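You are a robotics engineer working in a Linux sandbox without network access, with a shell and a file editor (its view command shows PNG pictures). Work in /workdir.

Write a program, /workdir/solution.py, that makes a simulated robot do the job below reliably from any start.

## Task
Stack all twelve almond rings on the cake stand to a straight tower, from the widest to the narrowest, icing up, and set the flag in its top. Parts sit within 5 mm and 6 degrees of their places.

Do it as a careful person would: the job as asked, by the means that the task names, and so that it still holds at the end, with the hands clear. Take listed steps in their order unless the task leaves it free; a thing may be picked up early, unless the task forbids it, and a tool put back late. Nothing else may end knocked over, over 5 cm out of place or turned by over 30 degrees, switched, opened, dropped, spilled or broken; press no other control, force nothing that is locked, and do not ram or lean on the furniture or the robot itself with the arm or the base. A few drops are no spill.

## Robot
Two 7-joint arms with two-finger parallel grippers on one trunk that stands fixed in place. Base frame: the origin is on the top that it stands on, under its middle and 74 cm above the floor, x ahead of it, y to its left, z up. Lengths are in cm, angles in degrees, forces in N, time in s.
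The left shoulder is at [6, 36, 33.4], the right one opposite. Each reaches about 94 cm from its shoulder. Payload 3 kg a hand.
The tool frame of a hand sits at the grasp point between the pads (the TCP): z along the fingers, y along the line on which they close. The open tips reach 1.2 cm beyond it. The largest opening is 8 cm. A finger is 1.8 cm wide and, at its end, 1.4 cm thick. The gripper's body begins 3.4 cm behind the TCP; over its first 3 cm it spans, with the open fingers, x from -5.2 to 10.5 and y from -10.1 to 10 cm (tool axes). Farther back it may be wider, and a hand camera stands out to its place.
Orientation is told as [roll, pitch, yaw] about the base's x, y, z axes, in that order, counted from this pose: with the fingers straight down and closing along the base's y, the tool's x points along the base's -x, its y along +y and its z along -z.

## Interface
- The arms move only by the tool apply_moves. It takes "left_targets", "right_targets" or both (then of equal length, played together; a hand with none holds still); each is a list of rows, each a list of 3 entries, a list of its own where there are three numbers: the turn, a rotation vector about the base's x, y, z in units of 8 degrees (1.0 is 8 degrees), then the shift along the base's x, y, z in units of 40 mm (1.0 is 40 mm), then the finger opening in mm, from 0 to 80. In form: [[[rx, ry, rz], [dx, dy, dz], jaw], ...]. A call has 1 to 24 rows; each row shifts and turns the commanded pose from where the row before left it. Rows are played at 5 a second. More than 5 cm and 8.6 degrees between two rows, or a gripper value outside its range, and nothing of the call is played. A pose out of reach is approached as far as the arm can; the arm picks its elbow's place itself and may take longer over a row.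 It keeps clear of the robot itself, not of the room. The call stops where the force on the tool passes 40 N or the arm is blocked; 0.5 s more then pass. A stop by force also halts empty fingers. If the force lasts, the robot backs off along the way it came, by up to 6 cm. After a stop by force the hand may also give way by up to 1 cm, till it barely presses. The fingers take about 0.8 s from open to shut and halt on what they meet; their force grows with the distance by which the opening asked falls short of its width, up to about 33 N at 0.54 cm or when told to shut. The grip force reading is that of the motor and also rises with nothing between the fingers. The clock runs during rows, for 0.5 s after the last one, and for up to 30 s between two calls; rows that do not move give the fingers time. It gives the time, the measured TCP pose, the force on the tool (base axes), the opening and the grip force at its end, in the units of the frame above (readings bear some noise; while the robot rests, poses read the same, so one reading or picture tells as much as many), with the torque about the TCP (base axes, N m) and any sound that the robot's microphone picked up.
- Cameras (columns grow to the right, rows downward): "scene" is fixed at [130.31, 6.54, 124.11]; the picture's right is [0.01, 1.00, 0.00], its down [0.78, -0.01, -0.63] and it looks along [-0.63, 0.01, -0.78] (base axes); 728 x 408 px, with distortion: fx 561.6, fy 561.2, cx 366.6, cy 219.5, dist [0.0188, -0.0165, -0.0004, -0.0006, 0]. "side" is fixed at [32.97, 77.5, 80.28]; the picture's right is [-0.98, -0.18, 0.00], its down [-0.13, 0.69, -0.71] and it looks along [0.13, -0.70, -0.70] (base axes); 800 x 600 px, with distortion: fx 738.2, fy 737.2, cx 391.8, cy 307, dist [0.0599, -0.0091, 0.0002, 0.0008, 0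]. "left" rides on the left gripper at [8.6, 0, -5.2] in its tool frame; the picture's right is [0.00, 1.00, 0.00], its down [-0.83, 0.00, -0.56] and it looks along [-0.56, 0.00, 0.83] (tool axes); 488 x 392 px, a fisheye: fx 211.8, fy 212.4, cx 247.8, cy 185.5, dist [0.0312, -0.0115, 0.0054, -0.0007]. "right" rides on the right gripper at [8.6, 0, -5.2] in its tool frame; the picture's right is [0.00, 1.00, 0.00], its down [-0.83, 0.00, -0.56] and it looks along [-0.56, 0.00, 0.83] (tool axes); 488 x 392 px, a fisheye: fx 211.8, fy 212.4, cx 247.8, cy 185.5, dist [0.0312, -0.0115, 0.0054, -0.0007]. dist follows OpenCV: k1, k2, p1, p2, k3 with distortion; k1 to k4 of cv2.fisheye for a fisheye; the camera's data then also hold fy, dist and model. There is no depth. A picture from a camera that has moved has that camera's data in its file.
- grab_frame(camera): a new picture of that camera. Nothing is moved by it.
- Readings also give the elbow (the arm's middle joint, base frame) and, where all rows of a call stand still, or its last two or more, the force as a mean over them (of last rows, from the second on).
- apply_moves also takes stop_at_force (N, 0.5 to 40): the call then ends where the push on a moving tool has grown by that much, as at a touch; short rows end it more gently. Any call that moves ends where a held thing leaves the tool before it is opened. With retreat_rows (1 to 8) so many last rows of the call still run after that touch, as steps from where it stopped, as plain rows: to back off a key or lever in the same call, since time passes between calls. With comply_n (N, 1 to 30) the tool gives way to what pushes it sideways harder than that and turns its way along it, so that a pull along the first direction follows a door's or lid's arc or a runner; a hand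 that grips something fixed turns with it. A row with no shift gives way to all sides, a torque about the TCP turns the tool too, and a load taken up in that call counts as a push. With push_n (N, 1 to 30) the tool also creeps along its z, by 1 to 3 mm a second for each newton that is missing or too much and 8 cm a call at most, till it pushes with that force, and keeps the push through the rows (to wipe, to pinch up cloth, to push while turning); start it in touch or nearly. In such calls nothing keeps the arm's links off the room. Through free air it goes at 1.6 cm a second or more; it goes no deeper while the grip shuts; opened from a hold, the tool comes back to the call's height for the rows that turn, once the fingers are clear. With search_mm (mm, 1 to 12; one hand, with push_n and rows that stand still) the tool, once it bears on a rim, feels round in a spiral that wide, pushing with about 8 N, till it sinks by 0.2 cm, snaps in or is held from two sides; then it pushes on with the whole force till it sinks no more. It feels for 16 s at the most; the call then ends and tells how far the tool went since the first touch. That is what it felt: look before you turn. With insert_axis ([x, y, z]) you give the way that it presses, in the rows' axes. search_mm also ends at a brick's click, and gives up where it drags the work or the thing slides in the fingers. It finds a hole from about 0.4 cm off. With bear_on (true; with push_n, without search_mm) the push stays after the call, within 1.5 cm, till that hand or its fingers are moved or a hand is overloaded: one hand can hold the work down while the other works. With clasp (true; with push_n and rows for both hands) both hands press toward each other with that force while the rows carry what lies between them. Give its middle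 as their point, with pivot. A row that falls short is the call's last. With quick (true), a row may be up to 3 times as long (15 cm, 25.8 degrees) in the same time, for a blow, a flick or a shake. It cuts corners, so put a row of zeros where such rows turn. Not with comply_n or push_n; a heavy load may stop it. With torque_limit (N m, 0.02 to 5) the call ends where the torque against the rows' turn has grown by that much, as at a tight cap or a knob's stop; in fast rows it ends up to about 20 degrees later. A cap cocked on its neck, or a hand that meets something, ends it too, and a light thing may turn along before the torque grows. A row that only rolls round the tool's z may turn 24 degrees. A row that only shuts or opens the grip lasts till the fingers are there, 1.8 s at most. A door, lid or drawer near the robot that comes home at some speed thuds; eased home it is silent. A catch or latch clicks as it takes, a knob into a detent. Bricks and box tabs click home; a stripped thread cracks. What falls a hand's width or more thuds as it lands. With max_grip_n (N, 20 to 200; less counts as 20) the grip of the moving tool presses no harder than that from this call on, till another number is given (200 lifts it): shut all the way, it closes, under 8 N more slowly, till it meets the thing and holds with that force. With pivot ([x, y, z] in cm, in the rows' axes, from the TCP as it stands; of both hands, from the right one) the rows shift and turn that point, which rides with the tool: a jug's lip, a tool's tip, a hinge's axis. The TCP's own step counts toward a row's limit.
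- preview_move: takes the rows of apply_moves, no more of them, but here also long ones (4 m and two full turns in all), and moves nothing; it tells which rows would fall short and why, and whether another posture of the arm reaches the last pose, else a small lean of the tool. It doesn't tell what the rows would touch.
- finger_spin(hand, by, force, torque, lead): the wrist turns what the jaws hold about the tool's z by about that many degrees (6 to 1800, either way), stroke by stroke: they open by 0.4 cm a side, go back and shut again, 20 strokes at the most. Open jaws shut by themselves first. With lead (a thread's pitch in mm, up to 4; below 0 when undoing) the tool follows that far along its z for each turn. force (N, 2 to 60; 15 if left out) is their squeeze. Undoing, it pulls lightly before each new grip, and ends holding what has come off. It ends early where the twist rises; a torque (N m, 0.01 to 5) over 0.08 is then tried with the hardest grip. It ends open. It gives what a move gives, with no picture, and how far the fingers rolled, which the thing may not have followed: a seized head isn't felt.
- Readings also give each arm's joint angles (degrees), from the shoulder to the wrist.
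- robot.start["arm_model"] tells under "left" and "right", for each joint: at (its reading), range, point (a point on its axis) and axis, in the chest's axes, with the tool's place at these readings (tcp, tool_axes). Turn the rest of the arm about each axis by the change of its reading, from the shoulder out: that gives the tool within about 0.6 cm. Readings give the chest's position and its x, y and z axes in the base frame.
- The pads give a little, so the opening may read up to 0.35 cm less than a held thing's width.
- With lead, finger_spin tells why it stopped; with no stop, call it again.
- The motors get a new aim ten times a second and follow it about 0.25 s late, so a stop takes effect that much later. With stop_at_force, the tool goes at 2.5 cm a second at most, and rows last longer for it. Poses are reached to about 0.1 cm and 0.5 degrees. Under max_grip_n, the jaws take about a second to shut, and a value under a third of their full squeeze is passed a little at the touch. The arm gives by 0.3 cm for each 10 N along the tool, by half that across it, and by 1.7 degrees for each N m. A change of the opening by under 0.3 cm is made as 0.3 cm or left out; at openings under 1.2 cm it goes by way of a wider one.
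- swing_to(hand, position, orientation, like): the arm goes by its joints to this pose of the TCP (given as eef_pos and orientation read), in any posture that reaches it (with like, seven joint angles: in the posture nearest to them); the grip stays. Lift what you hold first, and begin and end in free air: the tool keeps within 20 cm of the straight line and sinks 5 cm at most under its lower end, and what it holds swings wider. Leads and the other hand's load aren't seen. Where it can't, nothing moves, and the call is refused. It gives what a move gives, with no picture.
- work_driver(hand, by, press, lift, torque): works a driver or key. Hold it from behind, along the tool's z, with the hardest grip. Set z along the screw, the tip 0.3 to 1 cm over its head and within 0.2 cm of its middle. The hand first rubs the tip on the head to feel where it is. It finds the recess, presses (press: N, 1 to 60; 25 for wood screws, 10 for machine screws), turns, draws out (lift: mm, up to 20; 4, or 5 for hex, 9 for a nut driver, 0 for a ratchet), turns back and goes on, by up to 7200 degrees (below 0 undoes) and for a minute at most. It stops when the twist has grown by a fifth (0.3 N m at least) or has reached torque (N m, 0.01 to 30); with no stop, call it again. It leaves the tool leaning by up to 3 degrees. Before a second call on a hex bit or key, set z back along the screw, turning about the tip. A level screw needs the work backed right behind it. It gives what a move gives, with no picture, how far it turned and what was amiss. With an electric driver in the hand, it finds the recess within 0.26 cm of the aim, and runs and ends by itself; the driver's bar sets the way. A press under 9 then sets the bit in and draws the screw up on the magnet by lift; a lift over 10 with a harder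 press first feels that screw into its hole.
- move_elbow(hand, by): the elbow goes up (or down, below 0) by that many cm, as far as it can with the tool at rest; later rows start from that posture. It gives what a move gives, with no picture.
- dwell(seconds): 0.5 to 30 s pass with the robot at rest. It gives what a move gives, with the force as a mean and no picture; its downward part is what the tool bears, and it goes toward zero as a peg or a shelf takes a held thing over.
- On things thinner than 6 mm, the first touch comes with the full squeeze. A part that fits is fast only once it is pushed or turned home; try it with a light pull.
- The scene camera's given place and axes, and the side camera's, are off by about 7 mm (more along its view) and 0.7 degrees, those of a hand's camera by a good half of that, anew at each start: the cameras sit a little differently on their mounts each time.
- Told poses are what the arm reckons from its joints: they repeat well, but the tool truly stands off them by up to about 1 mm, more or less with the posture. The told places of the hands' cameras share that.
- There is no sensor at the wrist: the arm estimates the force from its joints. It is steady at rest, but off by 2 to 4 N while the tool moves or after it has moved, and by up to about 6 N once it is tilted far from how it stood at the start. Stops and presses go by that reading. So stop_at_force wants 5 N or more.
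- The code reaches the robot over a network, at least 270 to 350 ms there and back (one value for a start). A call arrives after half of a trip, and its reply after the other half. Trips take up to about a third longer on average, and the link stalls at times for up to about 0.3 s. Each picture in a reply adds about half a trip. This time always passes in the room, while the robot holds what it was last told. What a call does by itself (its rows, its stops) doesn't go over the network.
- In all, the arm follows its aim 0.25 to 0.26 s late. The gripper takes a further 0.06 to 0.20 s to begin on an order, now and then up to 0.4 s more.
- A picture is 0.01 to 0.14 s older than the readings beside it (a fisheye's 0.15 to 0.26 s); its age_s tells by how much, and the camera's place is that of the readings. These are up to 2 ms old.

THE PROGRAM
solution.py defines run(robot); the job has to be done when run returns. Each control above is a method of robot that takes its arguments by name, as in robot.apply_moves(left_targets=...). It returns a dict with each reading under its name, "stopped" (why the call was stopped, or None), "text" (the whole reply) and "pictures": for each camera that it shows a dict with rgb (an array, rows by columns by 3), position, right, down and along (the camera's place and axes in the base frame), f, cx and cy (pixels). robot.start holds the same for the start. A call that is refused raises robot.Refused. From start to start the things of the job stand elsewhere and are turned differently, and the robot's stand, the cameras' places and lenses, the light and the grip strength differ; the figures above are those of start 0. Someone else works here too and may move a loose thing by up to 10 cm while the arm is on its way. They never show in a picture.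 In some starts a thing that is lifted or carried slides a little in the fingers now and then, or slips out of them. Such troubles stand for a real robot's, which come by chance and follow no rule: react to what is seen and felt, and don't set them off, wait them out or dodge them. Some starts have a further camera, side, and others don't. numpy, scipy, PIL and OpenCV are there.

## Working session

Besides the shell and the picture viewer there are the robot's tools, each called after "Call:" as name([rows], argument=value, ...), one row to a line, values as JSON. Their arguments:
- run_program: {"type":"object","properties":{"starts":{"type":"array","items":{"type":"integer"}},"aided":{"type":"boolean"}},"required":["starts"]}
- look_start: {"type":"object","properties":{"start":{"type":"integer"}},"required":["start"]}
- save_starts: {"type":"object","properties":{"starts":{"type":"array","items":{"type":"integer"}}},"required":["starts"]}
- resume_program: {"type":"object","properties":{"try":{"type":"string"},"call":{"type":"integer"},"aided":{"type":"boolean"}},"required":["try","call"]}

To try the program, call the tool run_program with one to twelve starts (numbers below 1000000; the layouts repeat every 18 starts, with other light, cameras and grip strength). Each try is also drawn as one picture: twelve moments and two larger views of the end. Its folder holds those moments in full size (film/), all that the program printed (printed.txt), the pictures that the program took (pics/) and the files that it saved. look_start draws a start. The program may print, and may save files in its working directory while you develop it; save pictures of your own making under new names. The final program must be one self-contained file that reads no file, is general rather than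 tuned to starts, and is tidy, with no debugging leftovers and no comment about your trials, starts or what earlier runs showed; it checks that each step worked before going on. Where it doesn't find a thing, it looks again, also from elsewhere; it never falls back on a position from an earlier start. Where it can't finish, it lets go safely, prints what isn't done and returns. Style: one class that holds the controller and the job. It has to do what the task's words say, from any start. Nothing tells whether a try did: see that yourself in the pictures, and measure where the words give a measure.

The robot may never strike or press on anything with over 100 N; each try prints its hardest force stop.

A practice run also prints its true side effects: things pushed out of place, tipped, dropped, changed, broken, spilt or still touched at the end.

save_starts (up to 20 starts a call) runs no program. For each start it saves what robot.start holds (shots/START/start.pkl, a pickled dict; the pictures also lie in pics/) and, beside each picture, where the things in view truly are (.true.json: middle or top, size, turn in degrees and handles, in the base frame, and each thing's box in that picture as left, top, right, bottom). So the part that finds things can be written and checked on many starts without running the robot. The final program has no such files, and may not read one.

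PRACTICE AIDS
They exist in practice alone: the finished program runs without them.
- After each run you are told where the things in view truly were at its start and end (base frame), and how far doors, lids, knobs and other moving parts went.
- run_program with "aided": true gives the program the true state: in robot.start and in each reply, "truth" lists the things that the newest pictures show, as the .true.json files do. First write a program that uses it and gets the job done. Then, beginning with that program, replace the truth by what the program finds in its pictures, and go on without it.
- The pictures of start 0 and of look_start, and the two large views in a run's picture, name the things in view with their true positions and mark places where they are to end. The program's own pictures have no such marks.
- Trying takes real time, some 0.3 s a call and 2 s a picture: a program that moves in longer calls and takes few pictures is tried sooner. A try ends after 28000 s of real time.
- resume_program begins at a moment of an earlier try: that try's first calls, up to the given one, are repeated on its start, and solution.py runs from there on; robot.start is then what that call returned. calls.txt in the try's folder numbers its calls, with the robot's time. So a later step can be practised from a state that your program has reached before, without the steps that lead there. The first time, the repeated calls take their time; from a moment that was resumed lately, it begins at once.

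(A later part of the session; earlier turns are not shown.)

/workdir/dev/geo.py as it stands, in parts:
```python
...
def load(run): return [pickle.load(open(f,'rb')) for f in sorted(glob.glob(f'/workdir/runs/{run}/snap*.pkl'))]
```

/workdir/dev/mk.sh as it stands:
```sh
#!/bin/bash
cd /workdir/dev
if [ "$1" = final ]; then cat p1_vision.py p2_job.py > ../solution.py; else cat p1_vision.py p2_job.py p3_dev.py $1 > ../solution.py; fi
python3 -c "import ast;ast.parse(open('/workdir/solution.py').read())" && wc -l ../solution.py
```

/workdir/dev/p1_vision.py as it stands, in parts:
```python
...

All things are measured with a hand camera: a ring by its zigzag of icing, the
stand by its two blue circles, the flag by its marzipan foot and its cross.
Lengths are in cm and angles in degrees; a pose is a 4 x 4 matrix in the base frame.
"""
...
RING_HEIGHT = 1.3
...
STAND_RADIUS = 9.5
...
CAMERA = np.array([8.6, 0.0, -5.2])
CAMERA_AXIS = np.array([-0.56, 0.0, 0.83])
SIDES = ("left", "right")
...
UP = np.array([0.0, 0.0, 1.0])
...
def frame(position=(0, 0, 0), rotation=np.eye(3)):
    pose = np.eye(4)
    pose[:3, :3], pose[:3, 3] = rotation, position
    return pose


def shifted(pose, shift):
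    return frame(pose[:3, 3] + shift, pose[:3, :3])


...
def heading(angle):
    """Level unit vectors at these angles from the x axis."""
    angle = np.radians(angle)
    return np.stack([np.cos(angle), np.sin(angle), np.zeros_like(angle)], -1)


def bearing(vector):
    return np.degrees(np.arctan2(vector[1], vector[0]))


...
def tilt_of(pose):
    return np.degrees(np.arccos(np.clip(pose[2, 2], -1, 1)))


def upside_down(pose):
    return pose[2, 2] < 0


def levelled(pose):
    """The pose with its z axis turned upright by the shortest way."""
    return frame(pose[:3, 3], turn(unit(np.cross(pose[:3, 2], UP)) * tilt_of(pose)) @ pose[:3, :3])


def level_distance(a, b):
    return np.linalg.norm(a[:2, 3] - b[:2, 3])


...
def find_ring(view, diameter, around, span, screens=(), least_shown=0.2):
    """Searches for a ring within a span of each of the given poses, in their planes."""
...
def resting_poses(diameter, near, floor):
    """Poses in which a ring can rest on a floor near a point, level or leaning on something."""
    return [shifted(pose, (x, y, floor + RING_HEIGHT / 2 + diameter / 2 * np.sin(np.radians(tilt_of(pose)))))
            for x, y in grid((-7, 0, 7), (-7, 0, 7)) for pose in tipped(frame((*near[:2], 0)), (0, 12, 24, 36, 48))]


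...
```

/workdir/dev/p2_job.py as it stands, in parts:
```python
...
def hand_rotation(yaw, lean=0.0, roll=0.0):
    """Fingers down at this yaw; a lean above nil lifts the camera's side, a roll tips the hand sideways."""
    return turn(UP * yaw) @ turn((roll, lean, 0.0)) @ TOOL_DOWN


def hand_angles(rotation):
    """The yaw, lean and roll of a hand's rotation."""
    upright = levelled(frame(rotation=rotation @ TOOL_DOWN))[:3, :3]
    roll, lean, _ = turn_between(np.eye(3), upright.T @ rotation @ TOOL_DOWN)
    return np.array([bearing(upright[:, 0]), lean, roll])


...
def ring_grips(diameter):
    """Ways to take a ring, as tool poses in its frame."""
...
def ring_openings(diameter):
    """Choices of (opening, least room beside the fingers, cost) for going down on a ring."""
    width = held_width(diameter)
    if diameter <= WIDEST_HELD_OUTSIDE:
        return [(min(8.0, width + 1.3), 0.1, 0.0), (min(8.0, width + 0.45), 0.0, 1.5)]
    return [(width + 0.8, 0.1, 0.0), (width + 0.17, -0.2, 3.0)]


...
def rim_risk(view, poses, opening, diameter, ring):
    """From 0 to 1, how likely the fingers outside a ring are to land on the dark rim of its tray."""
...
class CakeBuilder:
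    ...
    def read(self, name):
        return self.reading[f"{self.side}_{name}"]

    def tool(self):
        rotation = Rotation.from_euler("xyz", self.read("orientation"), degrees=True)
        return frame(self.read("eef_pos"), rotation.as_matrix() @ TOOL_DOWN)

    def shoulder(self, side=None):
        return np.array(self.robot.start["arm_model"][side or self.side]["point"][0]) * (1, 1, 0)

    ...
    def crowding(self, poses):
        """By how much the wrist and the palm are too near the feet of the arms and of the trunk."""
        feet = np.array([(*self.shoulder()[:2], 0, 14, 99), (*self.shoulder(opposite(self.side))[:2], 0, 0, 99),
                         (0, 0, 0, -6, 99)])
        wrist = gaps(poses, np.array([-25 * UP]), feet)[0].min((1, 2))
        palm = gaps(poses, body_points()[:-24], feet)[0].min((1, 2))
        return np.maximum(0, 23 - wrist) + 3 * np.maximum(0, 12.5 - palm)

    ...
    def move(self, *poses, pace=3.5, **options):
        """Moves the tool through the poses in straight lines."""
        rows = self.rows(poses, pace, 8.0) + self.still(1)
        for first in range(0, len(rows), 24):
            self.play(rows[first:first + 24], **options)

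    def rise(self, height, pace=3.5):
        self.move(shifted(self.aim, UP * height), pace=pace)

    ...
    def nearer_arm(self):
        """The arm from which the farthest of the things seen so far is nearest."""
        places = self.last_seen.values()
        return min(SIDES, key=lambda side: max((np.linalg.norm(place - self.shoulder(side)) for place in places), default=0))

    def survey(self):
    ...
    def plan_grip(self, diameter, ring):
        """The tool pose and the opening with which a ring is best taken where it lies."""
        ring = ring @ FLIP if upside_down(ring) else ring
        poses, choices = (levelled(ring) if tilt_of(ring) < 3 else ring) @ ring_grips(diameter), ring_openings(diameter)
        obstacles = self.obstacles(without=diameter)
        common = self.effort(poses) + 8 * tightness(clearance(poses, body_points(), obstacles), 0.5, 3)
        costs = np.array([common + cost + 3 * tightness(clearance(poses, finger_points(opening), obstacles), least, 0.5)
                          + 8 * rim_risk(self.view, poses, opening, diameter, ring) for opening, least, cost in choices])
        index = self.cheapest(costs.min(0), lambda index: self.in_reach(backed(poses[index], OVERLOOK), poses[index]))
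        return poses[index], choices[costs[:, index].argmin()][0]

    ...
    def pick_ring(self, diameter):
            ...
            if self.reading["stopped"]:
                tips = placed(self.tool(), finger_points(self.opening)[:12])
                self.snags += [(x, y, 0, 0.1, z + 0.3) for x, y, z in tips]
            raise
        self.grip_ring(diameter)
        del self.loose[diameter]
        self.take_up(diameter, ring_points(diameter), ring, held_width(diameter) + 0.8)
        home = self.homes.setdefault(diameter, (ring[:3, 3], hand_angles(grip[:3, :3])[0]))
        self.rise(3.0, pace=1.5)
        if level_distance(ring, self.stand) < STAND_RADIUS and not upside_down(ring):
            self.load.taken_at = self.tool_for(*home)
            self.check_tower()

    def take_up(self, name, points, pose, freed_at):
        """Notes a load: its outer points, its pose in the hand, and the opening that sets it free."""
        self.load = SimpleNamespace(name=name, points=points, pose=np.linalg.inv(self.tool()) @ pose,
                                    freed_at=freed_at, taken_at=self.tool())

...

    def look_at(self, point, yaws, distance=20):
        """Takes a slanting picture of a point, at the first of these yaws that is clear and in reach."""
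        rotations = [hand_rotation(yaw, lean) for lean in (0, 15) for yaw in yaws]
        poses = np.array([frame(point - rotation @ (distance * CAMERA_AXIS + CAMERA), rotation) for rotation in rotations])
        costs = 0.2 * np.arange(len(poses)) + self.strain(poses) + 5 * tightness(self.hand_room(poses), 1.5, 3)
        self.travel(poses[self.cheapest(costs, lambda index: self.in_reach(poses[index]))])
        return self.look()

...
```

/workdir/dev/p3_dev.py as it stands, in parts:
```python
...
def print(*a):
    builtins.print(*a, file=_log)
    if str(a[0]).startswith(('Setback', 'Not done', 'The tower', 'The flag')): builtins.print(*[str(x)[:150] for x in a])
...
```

```bash
cd /workdir/dev; cat plan.py; echo ----; cat e32.py; echo ----; cat restore.py; echo ----; cat p3_dev.py; echo ----; cat inject2.py; echo ---; cat flip.py; ls ../runs | tail -15; cat summ.py; cat errs.py
```

```text
RUN,SNAP,HOMES='077_start73',52,{8.4:(np.array([18.8,-26.7,1.05]),-120)}
----
def run(robot):
    s = restore(robot, RUN, SNAP)
    s.last_seen = {s.due(): s.tower_top(), STAND: s.stand[:3, 3], 14.0: np.array([10, -17, 1.]), 10.8: np.array([70, 28, 1.]), 12.4: np.array([30, -17, 1.]), 13.2: np.array([58, 35, 1.])}
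    s.homes = HOMES
    s.note_all(s.look())
    try:
        s.check_tower(); s.build()
    except SystemError: builtins.print('HARNESS LIMIT')
CALL_LIMIT, TIME_LIMIT = 600, 1500
----
def restore(robot, run, n):
    import pickle
    d = pickle.load(open(f'/workdir/runs/{run}/snap{n:03d}.pkl', 'rb'))
    if 'arm_model' not in robot.start: robot.start['arm_model'] = pickle.load(open('/workdir/shots/17/start.pkl', 'rb'))['arm_model']
    spy = Spy(robot); s = spy.job = DevBuilder(spy); s.use(d['cam']); s.main_side = d['cam']; s.mounts[d['cam']] = d['mount']; s.stand, s.tower = d['stand'], d['tower']
    s.opening = s.read('width')
    if d['load']: s.load = SimpleNamespace(**{'freed_at': 2.6, **d['load']}); s.opening = 0.25
    return s
----


# ---- development harness
import pickle, time, traceback, builtins
CALL_LIMIT, TIME_LIMIT, T0 = 2500, 1500, time.time()
_log = open('log.txt', 'w', buffering=1)
def print(*a):
    builtins.print(*a, file=_log)
    if str(a[0]).startswith(('Setback', 'Not done', 'The tower', 'The flag')): builtins.print(*[str(x)[:150] for x in a])
class Spy:
    def __init__(s, robot):
        s.r = robot; s.start = robot.start; s.Refused = robot.Refused; s.n = 0; s.last = robot.start; s.truth = {}; s.previews = 0; s.calls = 0
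    def note(s, o):
        for t in o.get('truth', []) or []:
            if 'size' not in t or t['size'][0] > 20: continue
            k = round(t['size'][0], 1); old = s.truth.get(k)
            if old and (np.abs(np.subtract(old['centre'], t['centre'])).max() > 0.25 or abs(old.get('tilt', 0) - t.get('tilt', 0)) > 2):
                print('      TRUE', k, old['centre'], '->', t['centre'], 'tilt', t.get('tilt'), 'yaw', t['yaw'])
            s.truth[k] = t
    def moved(s, o, h, what):
        s.last = o; s.note(o); s.calls += 1
        if s.calls > CALL_LIMIT or time.time() - T0 > TIME_LIMIT: raise SystemError('harness limit')
        if o['stopped'] or o.get('heard') or 'short' in o['text']: print('   !!', o['clock'], o['stopped'], '| heard', o.get('heard'), '|', o['text'].split('\n')[0][:400])
        print('      mv#%d t%.0f' % (s.calls, o['clock']), what, o[h + '_eef_pos'], o[h + '_orientation'], 'w', o[h + '_width'], o[h + '_finger_force'], 'F', o[h + '_force'], 'q', np.round(o[h + '_joint angles']).astype(int).tolist(), 'pv', s.previews)
        s.previews = 0
        return o
    def apply_moves(s, **k):
        h = 'left' if 'left_targets' in k else 'right'
        return s.moved(s.r.apply_moves(**k), h, len(k[h + '_targets']))
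    def swing_to(s, **k): return s.moved(s.r.swing_to(**k), k['hand'], 'swing')
    def move_elbow(s, **k): return s.moved(s.r.move_elbow(**k), k['hand'], 'elbow')
    def preview_move(s, **k):
        s.previews += 1; s.calls += 1; o = s.r.preview_move(**k)
        if 'every row is in reach' not in o['text'] and s.previews < 4: print('      pv', o['text'][:260].replace('\n', ' '))
        return o
    def grab_frame(s, camera):
        o = s.r.grab_frame(camera=camera); s.note(o); s.calls += 1
        d = dict(pic=o['pictures'][camera], cam=camera, mount=s.job.mounts.get(camera), read={k: v for k, v in s.last.items() if k not in ('pictures', 'text', 'truth')}, truth=o.get('truth'),
                 tower=list(s.job.tower), stand=s.job.stand, load=s.job.load and dict(vars(s.job.load)), tag=[f.name for f in traceback.extract_stack()[-5:-2]])
        pickle.dump(d, open('snap%03d.pkl' % s.n, 'wb')); print('      snap', s.n, d['tag'][-2:]); s.n += 1
        return o
    def __getattr__(s, n): return getattr(s.r, n)
def _logged(f):
    def g(view, *a, **k):
        o = f(view, *a, **k); who = traceback.extract_stack()[-2].name
        if who not in ('note_rings', 'find_ring', 'best_ring_fit', 'follow_ring'): print('   ', who, f.__name__, round(o[0], 2), o[1] is not None and (o[1][:3, 3].round(2), round(tilt_of(o[1]), 1)))
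        return o
    return g
refit_ring, find_ring, find_stand, follow_ring = map(_logged, (refit_ring, find_ring, find_stand, follow_ring))
class DevBuilder(CakeBuilder):
    def note_all(self, *a, **k):
        super().note_all(*a, **k)
        print('      seen', ' '.join('%s(%.1f,%.1f)' % (D, *p[:2, 3]) for D, (r, p) in sorted(self.loose.items(), reverse=True)), '| stand', self.stand is not None and self.stand[:2, 3].round(1), '| flag', self.flag and (self.flag.pose[:3, 3].round(1), round(bearing(self.flag.pose[:3, 0])), round(self.flag.cloth_score, 2)))
    def calibrate(self):
        super().calibrate(); print('mount', self.mounts[self.side].round(2))
    def follow_stand(self, view):
        old = self.stand; super().follow_stand(view)
        if old is not self.stand: print('   STAND moved', (self.stand - old)[:3, 3].round(2))
    def pick_flag(self, flag):
        print('== flag', flag[:3].round(2).tolist()); super().pick_flag(flag)
    def pick_ring(self, D):
        print('== ring', D); super().pick_ring(D)
def run(robot):
    spy = Spy(robot); spy.job = DevBuilder(spy); t = time.process_time()
    try: spy.job.build()
    except SystemError: builtins.print('HARNESS LIMIT')
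    print('cpu', time.process_time() - t)
----
import sys
_rng = None
_old_apply = Spy.apply_moves
def _apply(s, **k):
    global _rng
    if _rng is None: _rng = np.random.default_rng(int(abs(s.start['left_eef_pos'][0] * 100 + s.start['left_eef_pos'][1] * 7000)) + SALT)
    h = 'left' if 'left_targets' in k else 'right'; rows = k[h + '_targets']; load = s.job.load
    names = [f.name for f in traceback.extract_stack()]
    if load and load.name != FLAG and load.name < 9.5 and 'carry_to' in names and len(rows) > 7 and s.job.tries == 0 and _rng.random() < DROP_P:
        n = max(0, len(rows) - int(_rng.integers(2, 7)))
        rows = [[r[0], r[1], min(80, 10 * load.freed_at + 8) if i >= n else r[2]] for i, r in enumerate(rows[:n + 3])]
        builtins.print('INJECT', load.name, n, len(k[h + '_targets'])); print('INJECT', load.name, n)
        o = dict(_old_apply(s, **{h + '_targets': rows})); o['stopped'] = 'the held thing left the tool (injected)'
        return o
    return _old_apply(s, **k)
Spy.apply_moves = _apply
CALL_LIMIT, TIME_LIMIT = 1500, 2400
---
class FlipBuilder(DevBuilder):
    flipped = (); blind = False
    def see_held_ring(self):
        if not self.blind: super().see_held_ring()
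    def place_ring(self):
        global find_ring
        D = self.load.name
        rng = np.random.default_rng(int(abs(self.robot.start['left_eef_pos'][0] * 100)) + int(D * 10) + SALT)
        if D in self.flipped or rng.random() > FLIP_P or upside_down(self.tool() @ self.load.pose): return super().place_ring()
        self.flipped += (D,); self.see_held_ring(); print('FLIP', D); builtins.print('FLIP', D)
        origin = (self.load.taken_at @ self.load.pose)[:3, 3]
        self.load.pose = self.load.pose @ FLIP; real = find_ring
        self.blind, find_ring = True, lambda view, D, around, span: (1.0, around[0])
        try: self.turn_over()
        finally: self.blind, find_ring = False, real
        for k in range(300):
            place = self.stand[:3, 3] * (1, 1, 0) + heading(rng.uniform(0, 360)) * (9.5 + D / 2 + rng.uniform(0.5, 7)) + UP * 0.7
            if place[0] > 52 or clearance(frame(place)[None], ring_points(D + 1) + UP * 0.5, self.obstacles())[0] < 0.3: continue
            if any(np.linalg.norm((p[:3, 3] - place)[:2]) < (D + d) / 2 + 2 for d, (_, p) in self.loose.items()): continue
            poses = np.array([self.tool_for(place, yaw) for yaw in range(0, 360, 15)])
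            costs = self.strain(poses) + tightness(clearance(poses, body_points(), self.obstacles()), 1, 3) + tightness(clearance(poses, finger_points(self.opening + 1), self.obstacles()), 0.1, 0.2)
            i = costs.argmin()
            if costs[i] < 5 and self.in_reach(shifted(poses[i], UP * 3), poses[i]): break
        self.load.taken_at = poses[i]; self.put_back(); print('FLIPPED', D, place.round(1))
        self.last_seen[D] = self.stand[:3, 3]
        self.take_arm(self.main_side)
        raise Setback('flipped for practice')
def run(robot):
    spy = Spy(robot); spy.job = FlipBuilder(spy)
    try: spy.job.build()
    except SystemError: builtins.print('HARNESS LIMIT')
CALL_LIMIT, TIME_LIMIT = 2500, 2400
072_start65
072_start66
072_start67
072_start68
072_start69
073_start68
074_start70
074_start71
075_start70
076_start70
077_start72
077_start73
077_start74
077_start75
078_start73
import re,sys,glob,numpy as np
for pat in sys.argv[1:]:
  for f in sorted(glob.glob('/workdir/runs/'+pat+'/log.txt')):
    D=None; ev=[]; errs=[]; t=0; snaps=0
    for l in open(f):
        m=re.match(r'== ring (\S+)',l)
        if m: D=float(m[1])
        if l.startswith('== flag'): D=6.5
        m=re.search(r'mv#(\d+) t(\d+)',l)
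        if m: t=int(m[2]); n=m[1]
        if 'snap' in l: snaps+=1
        m=re.search(r'TRUE (\S+) (\[.*?\]) -> (\[.*?\]) tilt (\S+)',l)
        if m and float(m[1])!=D:
            a,b=np.array(eval(m[2])),np.array(eval(m[3])); d=np.linalg.norm(a-b)
            if d>1.5 or m[4] not in('0','1','None'): ev.append('#%s[%s] %s moved %.1f tilt %s'%(n,D,m[1],d,m[4]))
        if l.startswith('Setback'): ev.append('#%s[%s] %s'%(n,D,re.sub(r'the move was cut short \(stopped in row \d+ \(\w+ hand\): ','',l[9:].strip())[:45]))
        if 'STAND' in l: ev.append('#%s %s'%(n,l.strip()))
        m=re.search(r'ring (?:sits|is) (\S+) cm and (\S+)',l)
        if m: errs.append(float(m[1]))
    print(f.split('/')[3],'t',t,'snaps',snaps,'maxerr',max(errs,default=0),ev)
import glob,pickle,sys,numpy as np
for pat in sys.argv[1:]:
  for run in sorted(glob.glob('/workdir/runs/'+pat)):
    T={}
    for f in sorted(glob.glob(run+'/snap*.pkl'))[-8:]:
        for t in pickle.load(open(f,'rb'))['truth'] or []:
            if 'size' in t and ('almond ring'==t['name'] or 'flag' in t['name'] or 'cake stand' in t['name']): T[round(t['size'][0],1)]=t
    if 19.0 not in T: continue
    c=np.array(T.pop(19.0)['centre'][:2]); f=T.pop(6.5); a=np.radians(f['yaw'])
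    m=np.array(f['centre'][:2])-1.66*np.array([np.cos(a),np.sin(a)])
    print(run.split('/')[-1],'rings',len(T),'max %.2f'%max(np.linalg.norm(t['centre'][:2]-c) for t in T.values()),'tilt',max(t.get('tilt') or 0 for t in T.values()),'flag %.2f'%np.linalg.norm(m-c),'to top %.2f'%np.linalg.norm(m-T[5.2]['centre'][:2]),'z',f['centre'][2],'tilt',f.get('tilt'))
```

```bash
cd /workdir/dev; grep -n "mv#30[0-4] \|snap 7[5-8] " ../runs/077_start72/log.txt | cut -c1-220; sed -n 298,306p ../runs/077_start72/calls.txt | cut -c1-200; grep -n "== ring 6.8" -A3 ../runs/077_start72/log.txt | cut -c1-200 | head -20; python3 - <<'E'
import pickle,numpy as np
d=pickle.load(open('/workdir/runs/077_start72/snap077.pkl','rb'))
print(d['cam'],d['mount'],len(d['tower']),d['stand'][:3,3],d['load'])
d=pickle.load(open('/workdir/runs/077_start72/snap000.pkl','rb'))
print([(t['size'][0],t['centre']) for t in d['truth'] if 'size' in t and t['size'][0]<20])
E
```

```text
386:      snap 75 ['pick_ring', 'approach_ring']
392:      snap 76 ['carry_to', 'see_held_ring']
400:      mv#300 t476 5 [38.66, 5.83, 24.02] [-0.4, -0.9, -75.2] w 7.99 0.0 F [-0.4, -0.7, -0.4] q [-17, -20, 60, 144, 24, 48, -51] pv 0
401:      mv#302 t479 7 [38.8, -0.37, 24.28] [-0.2, 20.2, -87.9] w 7.99 0.1 F [-0.8, 0.5, -0.5] q [-57, -19, 105, 124, 6, 67, -44] pv 1
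402:      snap 77 ['check_tower', 'look_down_at']
409:      snap 78 ['search', 'look_down_at']
298 473.1 s apply_moves
299 474.6 s apply_moves
300 476.4 s apply_moves
301 476.8 s preview_move
302 479.1 s apply_moves
303 479.5 s grab_frame
304 483.1 s preview_move
305 484.7 s apply_moves
306 485.1 s grab_frame
381:== ring 6.8
382-      mv#286 t454 18 [58.75, 38.12, 10.92] [-0.2, 0.0, -28.2] w 7.99 0.0 F [-1.1, -0.1, -0.3] q [-35, 22, 32, 131, -21, 32, -16] pv 1
383-      snap 74 ['pick_ring', 'approach_ring']
384-      seen 6.8(59.0,38.1) 6.0(32.1,-16.4) 5.2(60.4,18.2) | stand [38.6  5.9] | flag (array([50.8, 18.6,  2. ]), 57, 0.79)
--
407:== ring 6.8
408-      mv#305 t485 4 [38.78, -0.45, 23.48] [-0.2, 20.1, -87.9] w 7.99 0.1 F [0.2, 0.2, 1.1] q [-58, -20, 106, 124, 7, 66, -44] pv 1
409-      snap 78 ['search', 'look_down_at']
410-      seen 6.8(38.0,18.4) 6.0(32.1,-16.4) 5.2(60.4,18.2) | stand [38.6  5.9] | flag (array([50.8, 18.6,  2. ]), 57, 0.79)
left [-0.00594693  0.05973912 -0.3422527   0.39717866  0.16537794  0.58609006] 9 [38.55224771  5.87274044  3.4       ] None
[(19.0, [38.6, 6.0, 1.7]), (14.0, [12.3, -18.0, 1.1]), (13.2, [58.7, 38.1, 1.1]), (12.4, [32.2, -16.2, 1.1]), (11.6, [60.7, 18.5, 1.1]), (10.8, [70.9, 29.3, 1.1]), (10.0, [21.4, -5.2, 1.1]), (9.2, [47.8, 28.7, 1.1]), (8.4, [22.6, -29.6, 1.1]), (7.6, [12.3, -18.0, 1.1]), (6.8, [58.7, 38.1, 1.1]), (6.0, [32.2, -16.2, 1.1]), (5.2, [60.7, 18.5, 1.1]), (6.5, [51.7, 20.2, 4.2])]
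```

```bash
cd /workdir/dev; echo "RUN,SNAP,HOMES='077_start72',77,{6.8:(np.array([59.0,38.1,1.05]),-28)}" > plan.py; cat p1_vision.py p2_job.py p3_dev.py plan.py restore.py e32.py > ../solution.py; python3 -c "import ast;ast.parse(open('/workdir/solution.py').read())"
```

```text
(no output)
```

Call:
resume_program(try="077_start72", call=302, aided=true)

```text
start 72: the program ran to its end; ended at 703 s after 120 calls; force stops 0; side effects: none; picture: runs/079_start72/film.png
truly, at the start (base frame, cm): china cake stand middle [38.6, 6.0, 1.7], turned 133.0 degrees; almond ring middle [12.3, -18.0, 1.1], turned 49.0 degrees; almond ring middle [58.7, 38.1, 1.1], turned 86.0 degrees; almond ring middle [32.2, -16.2, 1.1], turned 123.0 degrees; almond ring middle [60.7, 18.5, 1.1], turned 160.0 degrees; almond ring middle [70.9, 29.3, 1.1], turned -163.0 degrees; almond ring middle [21.4, -5.2, 1.1], turned -126.0 degrees; almond ring middle [47.8, 28.7, 1.1], turned -89.0 degrees; almond ring middle [22.6, -29.6, 1.1], turned -52.0 degrees; almond ring middle [12.3, -18.0, 1.1], turned -15.0 degrees; almond ring middle [58.7, 38.1, 1.1], turned 22.0 degrees; almond ring middle [32.2, -16.2, 1.1], turned 59.0 degrees; almond ring middle [60.7, 18.5, 1.1], turned 96.0 degrees; marzipan top with flag middle [51.7, 20.2, 4.2], turned 59.0 degrees; almond ring tray middle [59.1, 28.2, 0.7], turned 49.0 degrees; almond ring sheet middle [21.8, -17.2, 0.4], turned 49.0 degrees
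truly, at the end (base frame, cm): china cake stand middle [38.6, 6.0, 1.7], turned 133.0 degrees; almond ring middle [38.6, 5.8, 4.1], turned 100.0 degrees; almond ring middle [38.6, 6.0, 5.4], turned 45.0 degrees; almond ring middle [38.6, 5.9, 6.7], turned 139.0 degrees; almond ring middle [38.6, 5.9, 8.0], turned 139.0 degrees; almond ring middle [38.6, 6.0, 9.3], turned 154.0 degrees; almond ring middle [38.6, 6.0, 10.6], turned -108.0 degrees; almond ring middle [38.5, 5.9, 11.9], turned -114.0 degrees; almond ring middle [38.5, 5.9, 13.2], turned -4.0 degrees; almond ring middle [38.5, 6.0, 14.5], turned 83.0 degrees; almond ring middle [37.8, 18.8, 0.7], turned 15.0 degrees; almond ring middle [32.6, -16.4, 1.1], turned 59.0 degrees; almond ring middle [60.4, 18.2, 1.1], turned 95.0 degrees; marzipan top with flag middle [51.7, 20.2, 4.2], turned 59.0 degrees; almond ring tray middle [59.1, 28.2, 0.7], turned 49.0 degrees; almond ring sheet middle [21.8, -17.2, 0.4], turned 49.0 degrees
Setback: the 6.8 cm ring isn't in the fingers.
Setback: the 6.8 cm ring isn't in the fingers.
Setback: the 6.8 cm ring isn't in the fingers.
Setback: the 6.8 cm ring isn't in the fingers.
Setback: the 6.8 cm ring isn't in the fingers.
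Setback: the 6.8 cm ring isn't in the fingers.
Setback: the 6.8 cm ring isn't in the fingers.
Setback: the 6.8 cm ring isn't in the fingers.
Not done: 3 rings aren't stacked, and the flag isn't set.
```

```bash
cd /workdir/dev; grep -v "^      pv" ../runs/079_start72/log.txt | cut -c1-210 | sed -n 1,75p
```

```text
      snap 0 ['<module>', 'run']
      seen 6.8(38.1,18.5) 5.2(60.3,18.0) | stand [38.6  5.9] | flag (array([50.8, 18.7,  2. ]), 60, 0.1)
      mv#3 t482 4 [38.78, -0.47, 24.27] [-0.2, 20.1, -87.9] w 7.99 0.0 F [-0.5, 0.3, -0.5] q [-57, -19, 105, 124, 6, 67, -44] pv 1
      snap 1 ['check_tower', 'look_down_at']
    check_tower find_ring 0.53 (array([38.67,  5.71, 13.45]), np.float64(12.7))
    check_tower find_ring 0.98 (array([38.5 ,  5.95, 14.29]), np.float64(0.9))
    check_tower find_ring 0.62 (array([38.48,  5.77, 16.19]), np.float64(19.5))
The 7.6 cm ring is 0.18 cm and 0.9 degrees off its place.
== ring 6.8
      mv#6 t489 13 [49.89, 21.08, 15.34] [0.2, -0.2, -69.9] w 7.99 0.0 F [-0.2, 0.3, 1.4] q [-88, -12, 110, 144, 22, 34, -66] pv 1
      snap 2 ['measure_flag', 'look_at']
      mv#9 t494 18 [48.2, 18.16, 15.37] [0.2, -0.2, 9.8] w 7.99 0.1 F [1.8, -0.5, 1.6] q [-72, -28, 99, 143, 43, 41, 2] pv 1
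      snap 3 ['measure_flag', 'look_at']
      mv#11 t500 19 [68.79, 52.84, 35.02] [0.0, 0.0, 15.2] w 7.99 0.1 F [1.4, 1.1, 0.0] q [-142, -36, 111, 91, 34, 77, -20] pv 0
      mv#12 t502 elbow [68.82, 52.83, 35.09] [0.0, -0.1, 15.2] w 7.99 0.0 F [0.9, 1.5, 0.1] q [-156, -24, 133, 92, 18, 72, -11] pv 0
      mv#14 t508 24 [44.86, 3.0, 26.8] [-0.1, 0.3, 161.7] w 2.45 0.1 F [1.6, -0.8, 1.4] q [16, 5, 30, 123, -4, 52, -114] pv 1
      mv#15 t509 4 [40.59, 5.74, 25.62] [-0.1, 0.2, 177.1] w 2.45 0.0 F [0.2, -0.9, 1.3] q [18, 5, 33, 125, -4, 50, -124] pv 0
      snap 4 ['calibrate', 'calibrate']
    calibrate find_stand 1.0 (array([38.89,  5.77,  3.01]), np.float64(0.0))
      mv#18 t514 12 [32.11, 4.49, 25.07] [-0.3, 34.1, 142.0] w 2.45 0.0 F [1.3, -0.6, -1.5] q [26, 1, 42, 132, -38, 64, -52] pv 1
      snap 5 ['calibrate', 'calibrate']
    calibrate find_stand 0.81 (array([38.9 ,  5.52,  3.19]), np.float64(0.0))
      mv#21 t517 9 [45.74, 10.13, 23.5] [20.6, 14.7, 119.7] w 2.45 0.0 F [-0.2, -0.4, -0.1] q [25, 36, 34, 85, -22, 90, -54] pv 1
      snap 6 ['calibrate', 'calibrate']
    calibrate find_stand 0.71 (array([38.49,  5.5 ,  3.18]), np.float64(0.0))
      mv#24 t522 14 [30.46, 8.21, 23.55] [-20.5, 14.6, 74.4] w 2.45 0.1 F [0.6, 0.1, -1.1] q [33, 8, 36, 125, -29, 65, 8] pv 1
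      snap 7 ['calibrate', 'calibrate']
    calibrate find_stand 0.99 (array([38.41,  5.59,  3.02]), np.float64(0.0))
      mv#27 t526 10 [44.91, 4.37, 25.03] [-0.1, 34.1, 37.2] w 2.45 0.2 F [-0.7, 0.0, -0.5] q [24, 31, 26, 89, -6, 97, 14] pv 1
      snap 8 ['calibrate', 'calibrate']
    calibrate find_stand 0.91 (array([38.03,  5.87,  3.22]), np.float64(0.0))
      mv#30 t530 13 [37.42, 5.92, 25.83] [-0.3, 5.1, -3.0] w 2.45 0.0 F [0.0, 0.5, 0.9] q [25, 3, 27, 126, 3, 54, 53] pv 1
      snap 9 ['calibrate', 'calibrate']
    calibrate find_stand 0.99 (array([38.18,  6.26,  3.04]), np.float64(0.0))
mount [-0.65 -0.15 -0.39 -0.09  0.17 -0.18]
      mv#32 t537 24 [69.04, -43.94, 34.2] [0.1, 0.7, -13.4] w 2.45 0.0 F [0.2, 0.4, 0.7] q [-7, 15, 0, 97, 0, 69, 6] pv 0
      mv#33 t539 5 [68.72, -52.88, 34.87] [0.4, -0.3, -14.9] w 2.45 0.1 F [0.3, -0.5, 0.8] q [-12, 17, -3, 93, 1, 69, -1] pv 0
      mv#34 t540 elbow [68.72, -52.87, 34.88] [0.4, -0.3, -14.9] w 2.45 0.1 F [0.1, -0.5, 0.7] q [-12, 17, -3, 93, 1, 69, -1] pv 0
      mv#36 t546 21 [38.04, 19.56, 10.79] [-0.2, -7.0, -90.1] w 7.99 0.0 F [0.9, -0.5, 0.3] q [-97, 4, 124, 165, 12, 15, -76] pv 1
      snap 10 ['pick_ring', 'approach_ring']
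      seen 6.8(38.1,18.7) | stand [38.6  5.9] | flag (array([50.8, 18.7,  2. ]), 61, 0.89)
      mv#39 t550 7 [38.09, 18.69, 3.15] [-0.2, -6.9, -83.9] w 7.99 0.1 F [0.9, 1.4, 1.4] q [-102, -23, 143, 153, 80, 18, -120] pv 1
      snap 11 ['pick_ring', 'approach_ring']
    approach_ring refit_ring 0.82 (array([38.1 , 18.49,  0.59]), np.float64(178.8))
      mv#41 t553 6 [38.09, 18.46, 1.38] [-0.2, -6.9, -84.0] w 7.99 0.0 F [1.5, 0.9, 0.3] q [-100, -28, 142, 150, 88, 21, -124] pv 0
      mv#42 t555 4 [38.08, 18.46, 1.38] [-0.2, -6.9, -84.0] w 6.73 9.4 F [1.4, 0.9, 0.3] q [-100, -28, 142, 150, 88, 21, -124] pv 0
      TRUE 6.8 [38.0, 18.7, 0.7] -> [38.0, 18.8, 3.6] tilt 160 yaw 12.0
      mv#43 t557 3 [38.06, 18.52, 4.36] [-0.2, -6.9, -83.9] w 6.7 9.1 F [-1.6, 0.1, 0.1] q [-96, -21, 136, 154, 77, 20, -116] pv 0
      snap 12 ['turn_over', 'see_held_ring']
    see_held_ring follow_ring 0.56 (array([38.47, 18.8 ,  2.19]), np.float64(159.3))
Setback: the 6.8 cm ring isn't in the fingers.
      TRUE 6.8 [38.0, 18.8, 3.6] -> [38.0, 18.8, 5.7] tilt 160 yaw 12.0
      mv#45 t561 3 [38.09, 18.52, 6.39] [-0.2, -6.9, -84.0] w 6.7 9.2 F [-0.5, 1.8, 0.5] q [-91, -16, 131, 157, 68, 18, -109] pv 0
      snap 13 ['turn_over', 'see_held_ring']
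    see_held_ring follow_ring 0.49 (array([38.25, 18.74,  4.35]), np.float64(161.5))
Setback: the 6.8 cm ring isn't in the fingers.
      TRUE 6.8 [38.0, 18.8, 5.7] -> [38.0, 18.8, 7.6] tilt 160 yaw 12.0
      mv#47 t565 3 [38.06, 18.5, 8.37] [-0.2, -6.9, -83.9] w 6.7 8.9 F [0.0, -2.2, -0.5] q [-87, -10, 124, 160, 53, 16, -98] pv 0
      TRUE 6.8 [38.0, 18.8, 7.6] -> [38.0, 18.8, 3.5] tilt 162 yaw 12.0
      mv#48 t567 4 [38.08, 18.48, 4.27] [-0.2, -6.9, -83.9] w 6.7 8.6 F [1.5, 0.8, 0.3] q [-97, -21, 138, 154, 77, 19, -116] pv 0
      TRUE 6.8 [38.0, 18.8, 3.5] -> [38.0, 18.7, 0.7] tilt 180 yaw 13.0
      mv#49 t569 9 [38.05, 18.44, 1.42] [-0.2, -6.9, -84.0] w 6.7 8.8 F [0.4, 0.2, 2.1] q [-98, -29, 140, 151, 88, 23, -125] pv 0
      mv#50 t571 4 [38.04, 18.44, 1.42] [-0.2, -6.9, -84.0] w 7.62 0.2 F [0.4, 0.2, 1.8] q [-98, -29, 140, 151, 89, 23, -125] pv 0
      mv#51 t573 3 [38.03, 18.45, 7.36] [-0.2, -6.9, -84.0] w 7.62 0.1 F [0.8, -1.1, 0.0] q [-86, -14, 125, 158, 63, 19, -105] pv 0
      mv#53 t577 13 [38.74, -0.48, 24.19] [0.0, 19.9, -87.8] w 7.62 0.1 F [1.4, 0.8, -0.2] q [-50, -38, 95, 123, 24, 71, -58] pv 1
      snap 14 ['check_tower', 'look_down_at']
    check_tower find_ring 0.54 (array([38.83,  5.64, 14.33]), np.float64(20.8))
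    check_tower find_ring 0.97 (array([38.49,  5.94, 14.31]), np.float64(0.2))
    check_tower find_ring 0.62 (array([38.62,  5.98, 16.27]), np.float64(22.3))
The 7.6 cm ring is 0.16 cm and 0.2 degrees off its place.
== ring 6.8
      mv#56 t583 8 [39.8, 12.45, 23.47] [-0.2, 20.0, -73.9] w 7.62 0.0 F [2.1, -1.5, 0.9] q [-44, -38, 80, 138, 25, 68, -59] pv 1
      snap 15 ['search', 'look_down_at']
      seen 6.8(37.9,18.7) 5.2(60.3,18.2) | stand [38.6  5.9] | flag (array([50.8, 18.8,  2. ]), 60, 0.62)
      mv#59 t588 10 [37.88, 18.72, 10.79] [-0.1, 0.3, -80.0] w 7.21 0.0 F [0.3, 0.3, 0.0] q [-53, -15, 91, 160, 39, 24, -78] pv 1
```

```bash
cd /workdir/dev; cat show.py; python3 show.py 079_start72 11 12 13; grep "see_held_ring follow\|approach_ring refit\|TRUE 6.8" ../runs/079_start72/log.txt | cut -c1-150
```

```text
from t6 import *
import sys
def snap(run,n): 
    d=pickle.load(open(glob.glob(f'/workdir/runs/{run}/snap{n:03d}.pkl')[0],'rb')); h=d['cam']
    v=mounted(make_view(d['pic'],toolpose(d['read'],h),d['read'][h+'_width']),d['mount']); return d,v
def tr(d):
    return {round(t['size'][0],1):t for t in d['truth'] or [] if 'size' in t}
def draw(d,v,items=(),scale=2):
    im=cv2.resize(d['pic']['rgb'][...,::-1],None,fx=scale,fy=scale,interpolation=cv2.INTER_CUBIC).copy()
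    for P,col in items:
        for x,y in (project(v,P)+.5)*scale-.5: cv2.circle(im,(int(round(x)),int(round(y))),1,col,-1)
    return im
if __name__=='__main__':
    ims=[draw(*snap(sys.argv[1],int(n)),scale=2 if len(sys.argv)<5 else 1) for n in sys.argv[2:]]
    k=2 if len(ims)<3 else 3
    while len(ims)>k and len(ims)%k: ims.append(ims[0]*0)
    cv2.imwrite('../my/show.png',np.vstack([np.hstack(ims[i:i+k]) for i in range(0,len(ims),k)]))
    approach_ring refit_ring 0.82 (array([38.1 , 18.49,  0.59]), np.float64(178.8))
      TRUE 6.8 [38.0, 18.7, 0.7] -> [38.0, 18.8, 3.6] tilt 160 yaw 12.0
    see_held_ring follow_ring 0.56 (array([38.47, 18.8 ,  2.19]), np.float64(159.3))
      TRUE 6.8 [38.0, 18.8, 3.6] -> [38.0, 18.8, 5.7] tilt 160 yaw 12.0
    see_held_ring follow_ring 0.49 (array([38.25, 18.74,  4.35]), np.float64(161.5))
      TRUE 6.8 [38.0, 18.8, 5.7] -> [38.0, 18.8, 7.6] tilt 160 yaw 12.0
      TRUE 6.8 [38.0, 18.8, 7.6] -> [38.0, 18.8, 3.5] tilt 162 yaw 12.0
      TRUE 6.8 [38.0, 18.8, 3.5] -> [38.0, 18.7, 0.7] tilt 180 yaw 13.0
    approach_ring refit_ring 0.83 (array([38.03, 18.49,  0.6 ]), np.float64(178.8))
      TRUE 6.8 [38.0, 18.7, 0.7] -> [38.0, 18.8, 3.6] tilt 162 yaw 14.0
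    see_held_ring follow_ring 0.52 (array([37.42, 19.71,  4.1 ]), np.float64(165.4))
      TRUE 6.8 [38.0, 18.8, 3.6] -> [38.0, 18.8, 5.6] tilt 162 yaw 14.0
    see_held_ring follow_ring 0.53 (array([37.9 , 19.06,  5.71]), np.float64(166.3))
      TRUE 6.8 [38.0, 18.8, 5.6] -> [38.0, 18.8, 7.6] tilt 162 yaw 14.0
      TRUE 6.8 [38.0, 18.8, 7.6] -> [37.9, 18.8, 3.6] tilt 163 yaw 14.0
      TRUE 6.8 [37.9, 18.8, 3.6] -> [38.0, 18.7, 0.7] tilt 179 yaw 15.0
    approach_ring refit_ring 0.84 (array([37.95, 18.5 ,  0.6 ]), np.float64(178.7))
      TRUE 6.8 [37.9, 18.7, 0.7] -> [37.9, 18.8, 3.6] tilt 160 yaw 17.0
    see_held_ring follow_ring 0.51 (array([37.95, 18.9 ,  2.74]), np.float64(164.7))
      TRUE 6.8 [37.9, 18.8, 3.6] -> [37.9, 18.8, 5.7] tilt 160 yaw 17.0
    see_held_ring follow_ring 0.5 (array([38.07, 18.69,  4.62]), np.float64(164.6))
      TRUE 6.8 [37.9, 18.7, 5.6] -> [37.8, 18.8, 7.6] tilt 160 yaw 17.0
      TRUE 6.8 [37.8, 18.8, 7.6] -> [37.8, 18.8, 3.6] tilt 162 yaw 16.0
      TRUE 6.8 [37.8, 18.8, 3.6] -> [37.9, 18.8, 0.7] tilt 180 yaw 17.0
    approach_ring refit_ring 0.85 (array([37.84, 18.48,  0.6 ]), np.float64(178.8))
      TRUE 6.8 [37.8, 18.8, 0.7] -> [37.8, 18.8, 3.7] tilt 162 yaw 14.0
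    see_held_ring follow_ring 0.54 (array([37.83, 19.09,  3.82]), np.float64(167.3))
      TRUE 6.8 [37.8, 18.8, 3.7] -> [37.8, 18.8, 5.7] tilt 162 yaw 14.0
    see_held_ring follow_ring 0.54 (array([37.79, 19.22,  5.85]), np.float64(167.0))
      TRUE 6.8 [37.8, 18.8, 5.7] -> [37.8, 18.8, 7.7] tilt 162 yaw 14.0
      TRUE 6.8 [37.8, 18.8, 7.7] -> [37.8, 18.8, 3.6] tilt 163 yaw 14.0
      TRUE 6.8 [37.8, 18.8, 3.6] -> [37.8, 18.8, 0.7] tilt 180 yaw 15.0
```

View /workdir/my/show.png

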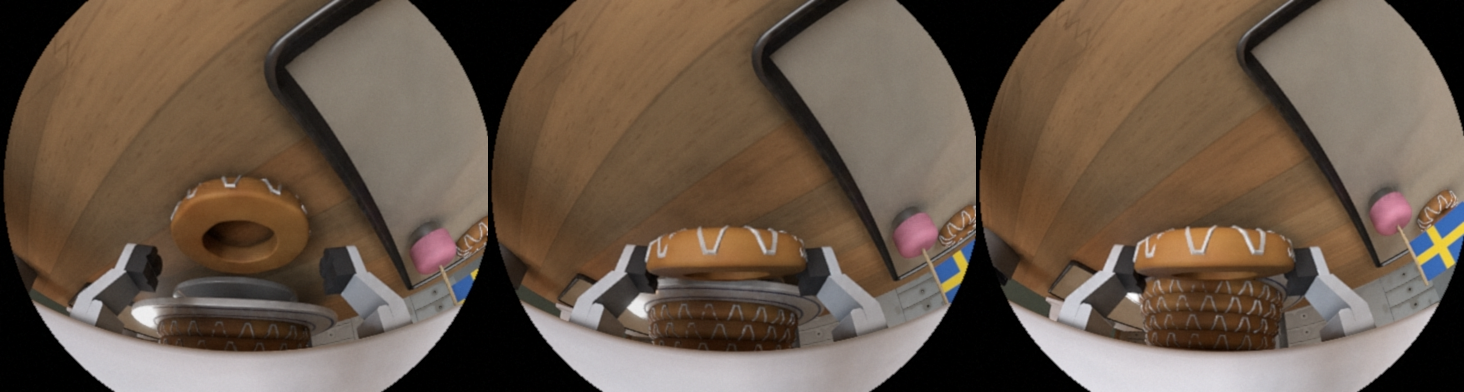

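```bash
cd /workdir/dev; python3 - <<'E'
s=open('p2_job.py').read()
old='''        self.rise(3.0, pace=1.5)
        if level_distance(ring, self.stand) < STAND_RADIUS and not upside_down(ring):
'''
new='''        self.lift_ring(diameter, ring)
        if level_distance(ring, self.stand) < STAND_RADIUS and not upside_down(ring):
'''
assert old in s; s=s.replace(old,new)
old='''    def take_up(self, name, points, pose, freed_at):
'''
new='''    def lift_ring(self, diameter, ring):
        """Lifts the ring just gripped; one that reaches under the stand's plate is first drawn out from there."""
        overlap = STAND_RADIUS + diameter / 2 + 0.5 - level_distance(ring, self.stand)
        if overlap > 0 and ring[2, 3] < RING_HEIGHT:
            raised, outward = shifted(self.aim, UP * 0.5), heading(bearing(ring[:3, 3] - self.stand[:3, 3]))
            self.move(raised, shifted(raised, overlap * outward), pace=0.4, stop_at_force=8)
        self.rise(3.0, pace=1.5)

    def take_up(self, name, points, pose, freed_at):
'''
assert old in s; s=s.replace(old,new)
open('p2_job.py','w').write(s)
E
python3 - <<'E'
import pickle,glob,numpy as np
for f in sorted(glob.glob('/workdir/runs/060_*/snap00[0-3].pkl')):
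    T=[t for t in pickle.load(open(f,'rb'))['truth'] or [] if 'size' in t]
    st=[t for t in T if 'cake stand' in t['name']]
    if st and f.endswith('003.pkl'):
        print(f.split('/')[3], min((round(np.hypot(*(np.subtract(t['centre'],st[0]['centre'])[:2]))-9.5-t['size'][0]/2,1) for t in T if t['name']=='almond ring'),default=None))
E
cat p1_vision.py p2_job.py p3_dev.py plan.py restore.py e32.py > ../solution.py
```

```text
060_start31 5.0
060_start37 5.4
060_start38 7.5
060_start39 5.9
060_start40 6.7
060_start41 5.5
060_start42 6.5
060_start43 5.4
060_start44 6.3
060_start45 7.4
060_start46 6.4
060_start47 7.1
```

Call:
resume_program(try="077_start72", call=302, aided=true)

```text
start 72: the program ran to its end; ended at 745 s after 150 calls; force stops 0; side effects: none; picture: runs/080_start72/film.png
truly, at the start (base frame, cm): china cake stand middle [38.6, 6.0, 1.7], turned 133.0 degrees; almond ring middle [12.3, -18.0, 1.1], turned 49.0 degrees; almond ring middle [58.7, 38.1, 1.1], turned 86.0 degrees; almond ring middle [32.2, -16.2, 1.1], turned 123.0 degrees; almond ring middle [60.7, 18.5, 1.1], turned 160.0 degrees; almond ring middle [70.9, 29.3, 1.1], turned -163.0 degrees; almond ring middle [21.4, -5.2, 1.1], turned -126.0 degrees; almond ring middle [47.8, 28.7, 1.1], turned -89.0 degrees; almond ring middle [22.6, -29.6, 1.1], turned -52.0 degrees; almond ring middle [12.3, -18.0, 1.1], turned -15.0 degrees; almond ring middle [58.7, 38.1, 1.1], turned 22.0 degrees; almond ring middle [32.2, -16.2, 1.1], turned 59.0 degrees; almond ring middle [60.7, 18.5, 1.1], turned 96.0 degrees; marzipan top with flag middle [51.7, 20.2, 4.2], turned 59.0 degrees; almond ring tray middle [59.1, 28.2, 0.7], turned 49.0 degrees;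 almond ring sheet middle [21.8, -17.2, 0.4], turned 49.0 degrees
truly, at the end (base frame, cm): china cake stand middle [38.6, 6.0, 1.7], turned 133.0 degrees; almond ring middle [38.6, 5.9, 4.1], turned 100.0 degrees; almond ring middle [38.6, 6.0, 5.4], turned 45.0 degrees; almond ring middle [38.6, 6.0, 6.7], turned 139.0 degrees; almond ring middle [38.6, 6.0, 8.0], turned 139.0 degrees; almond ring middle [38.6, 6.0, 9.3], turned 154.0 degrees; almond ring middle [38.6, 6.0, 10.5], turned -108.0 degrees; almond ring middle [38.5, 5.9, 11.8], turned -114.0 degrees; almond ring middle [38.5, 5.9, 13.1], turned -4.0 degrees; almond ring middle [38.5, 6.0, 14.4], turned 83.0 degrees; almond ring middle [38.7, 5.8, 15.7], turned 8.0 degrees; almond ring middle [38.5, 6.0, 17.0], turned 87.0 degrees; almond ring middle [38.6, 6.0, 18.3], turned 70.0 degrees; marzipan top with flag middle [39.7, 7.1, 21.8], turned 43.0 degrees; almond ring sheet middle [21.8, -17.2, 0.4], turned 49.0 degrees
The flag is 24.97 cm and 1.1 degrees off its place.
The flag is 0.16 cm and 1.4 degrees off its place.
The tower stands and the flag is set.
```

```bash
cd /workdir/dev; cp p1_vision.py p1_v6.py; cp p2_job.py p2_v6.py; cat p1_vision.py p2_job.py > /tmp/all.py; awk 'length>120{print FILENAME":"FNR": "length": "$0}' p1_vision.py p2_job.py; python3 - <<'E'
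import ast,re
src=open('/tmp/all.py').read(); t=ast.parse(src)
names=[n.name for n in ast.walk(t) if isinstance(n,(ast.FunctionDef,ast.ClassDef))]+[x.id for n in t.body if isinstance(n,ast.Assign) for x in n.targets if isinstance(x,ast.Name)]+[a.asname or a.name for n in t.body if isinstance(n,(ast.Import,ast.ImportFrom)) for a in n.names]
print([n for n in names if len(re.findall(r'\b'+n+r'\b',src))<2])
E
python3 -m pyflakes /tmp/all.py 2>&1 | head -3
```

```text
p1_vision.py:566: 122:         if widths.min() > 0.45 * widths.max() and len(pixels) > 0.5 * widths.mean() ** 2 and np.isnan(outline).sum() < 16:
p2_job.py:312: 121:             costs.append(np.hypot(np.diff(x), np.diff(y)) @ z[1:] ** 2 / 50 + 10 * overhang + self.crowding(poses).sum())
p2_job.py:396: 122:                 score, pose = find_ring(view, diameter, resting_poses(diameter, near, floor) @ flip, 4.5, self.tower, 0.5)
p2_job.py:453: 125:         return min(SIDES, key=lambda side: max((np.linalg.norm(place - self.shoulder(side)) for place in places), default=0))
p2_job.py:527: 121:                           + 8 * rim_risk(self.view, poses, opening, diameter, ring) for opening, least, cost in choices])
p2_job.py:668: 126:         upright = levelled(frame(rotation=hand_rotation(yaw, *hand_angles(self.tool()[:3, :3])[1:]) @ self.load.pose[:3, :3]))
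p2_job.py:735: 123:         poses = np.array([frame(point - rotation @ (distance * CAMERA_AXIS + CAMERA), rotation) for rotation in rotations])
['run', '__init__']
python3.13: No module named pyflakes
```

```bash
cd /workdir/dev; python3 - <<'E'
def sub(f,pairs):
    s=open(f).read()
    for a,b in pairs:
        assert s.count(a)==1,a
        s=s.replace(a,b)
    open(f,'w').write(s)
sub('p1_vision.py',[('''        if widths.min() > 0.45 * widths.max() and len(pixels) > 0.5 * widths.mean() ** 2 and np.isnan(outline).sum() < 16:
''','''        roundish = widths.min() > 0.45 * widths.max() and len(pixels) > 0.5 * widths.mean() ** 2
        if roundish and np.isnan(outline).sum() < 16:
'''),
('''All things are measured with a hand camera: a ring by its zigzag of icing, the
stand by its two blue circles, the flag by its marzipan foot and its cross.
Lengths''','''All things are measured with a hand camera: a ring by its zigzag of icing (or by
its edges if it lies upside down), the stand by its two blue circles, the flag by
its marzipan foot and its cross. One arm does the job and looks at each part before
it grips, while it carries and after it lets go; the other arm helps only to turn
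a fallen ring over.

Lengths''')])
sub('p2_job.py',[('''            costs.append(np.hypot(np.diff(x), np.diff(y)) @ z[1:] ** 2 / 50 + 10 * overhang + self.crowding(poses).sum())
''','''            loftiness = np.hypot(np.diff(x), np.diff(y)) @ z[1:] ** 2 / 50
            costs.append(loftiness + 10 * overhang + self.crowding(poses).sum())
'''),
('''                score, pose = find_ring(view, diameter, resting_poses(diameter, near, floor) @ flip, 4.5, self.tower, 0.5)
''','''                poses = resting_poses(diameter, near, floor) @ flip
                score, pose = find_ring(view, diameter, poses, 4.5, self.tower, least_shown=0.5)
'''),
('''        places = self.last_seen.values()
        return min(SIDES, key=lambda side: max((np.linalg.norm(place - self.shoulder(side)) for place in places), default=0))
''','''        places = np.reshape(list(self.last_seen.values()), (-1, 3))
        return min(SIDES, key=lambda side: np.linalg.norm(places - self.shoulder(side), axis=1).max(initial=0))
'''),
('''        poses, choices = (levelled(ring) if tilt_of(ring) < 3 else ring) @ ring_grips(diameter), ring_openings(diameter)
        obstacles = self.obstacles(without=diameter)
''','''        poses = (levelled(ring) if tilt_of(ring) < 3 else ring) @ ring_grips(diameter)
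        choices, obstacles = ring_openings(diameter), self.obstacles(without=diameter)
'''),
('''                          + 8 * rim_risk(self.view, poses, opening, diameter, ring) for opening, least, cost in choices])
''','''                          + 8 * rim_risk(self.view, poses, opening, diameter, ring)
                          for opening, least, cost in choices])
'''),
('''        upright = levelled(frame(rotation=hand_rotation(yaw, *hand_angles(self.tool()[:3, :3])[1:]) @ self.load.pose[:3, :3]))
''','''        rotation = hand_rotation(yaw, *hand_angles(self.tool()[:3, :3])[1:])
        upright = levelled(frame(rotation=rotation @ self.load.pose[:3, :3]))
'''),
('''    def look_at(self, point, yaws, distance=20):
''','''    def look_at(self, point, yaws):
'''),
('''        poses = np.array([frame(point - rotation @ (distance * CAMERA_AXIS + CAMERA), rotation) for rotation in rotations])
''','''        poses = np.array([frame(point - rotation @ (20 * CAMERA_AXIS + CAMERA), rotation) for rotation in rotations])
''')])
E
awk 'length>120{print FILENAME":"FNR}' p1_vision.py p2_job.py; grep -n "look_at(" p2_job.py; ./mk.sh
```

```text
736:    def look_at(self, point, yaws):
748:            view = self.look_at(near[:3, 3] + 2 * UP, angle + np.array([0, 180, 20, 200, -20, 160]))
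1620 ../solution.py
```

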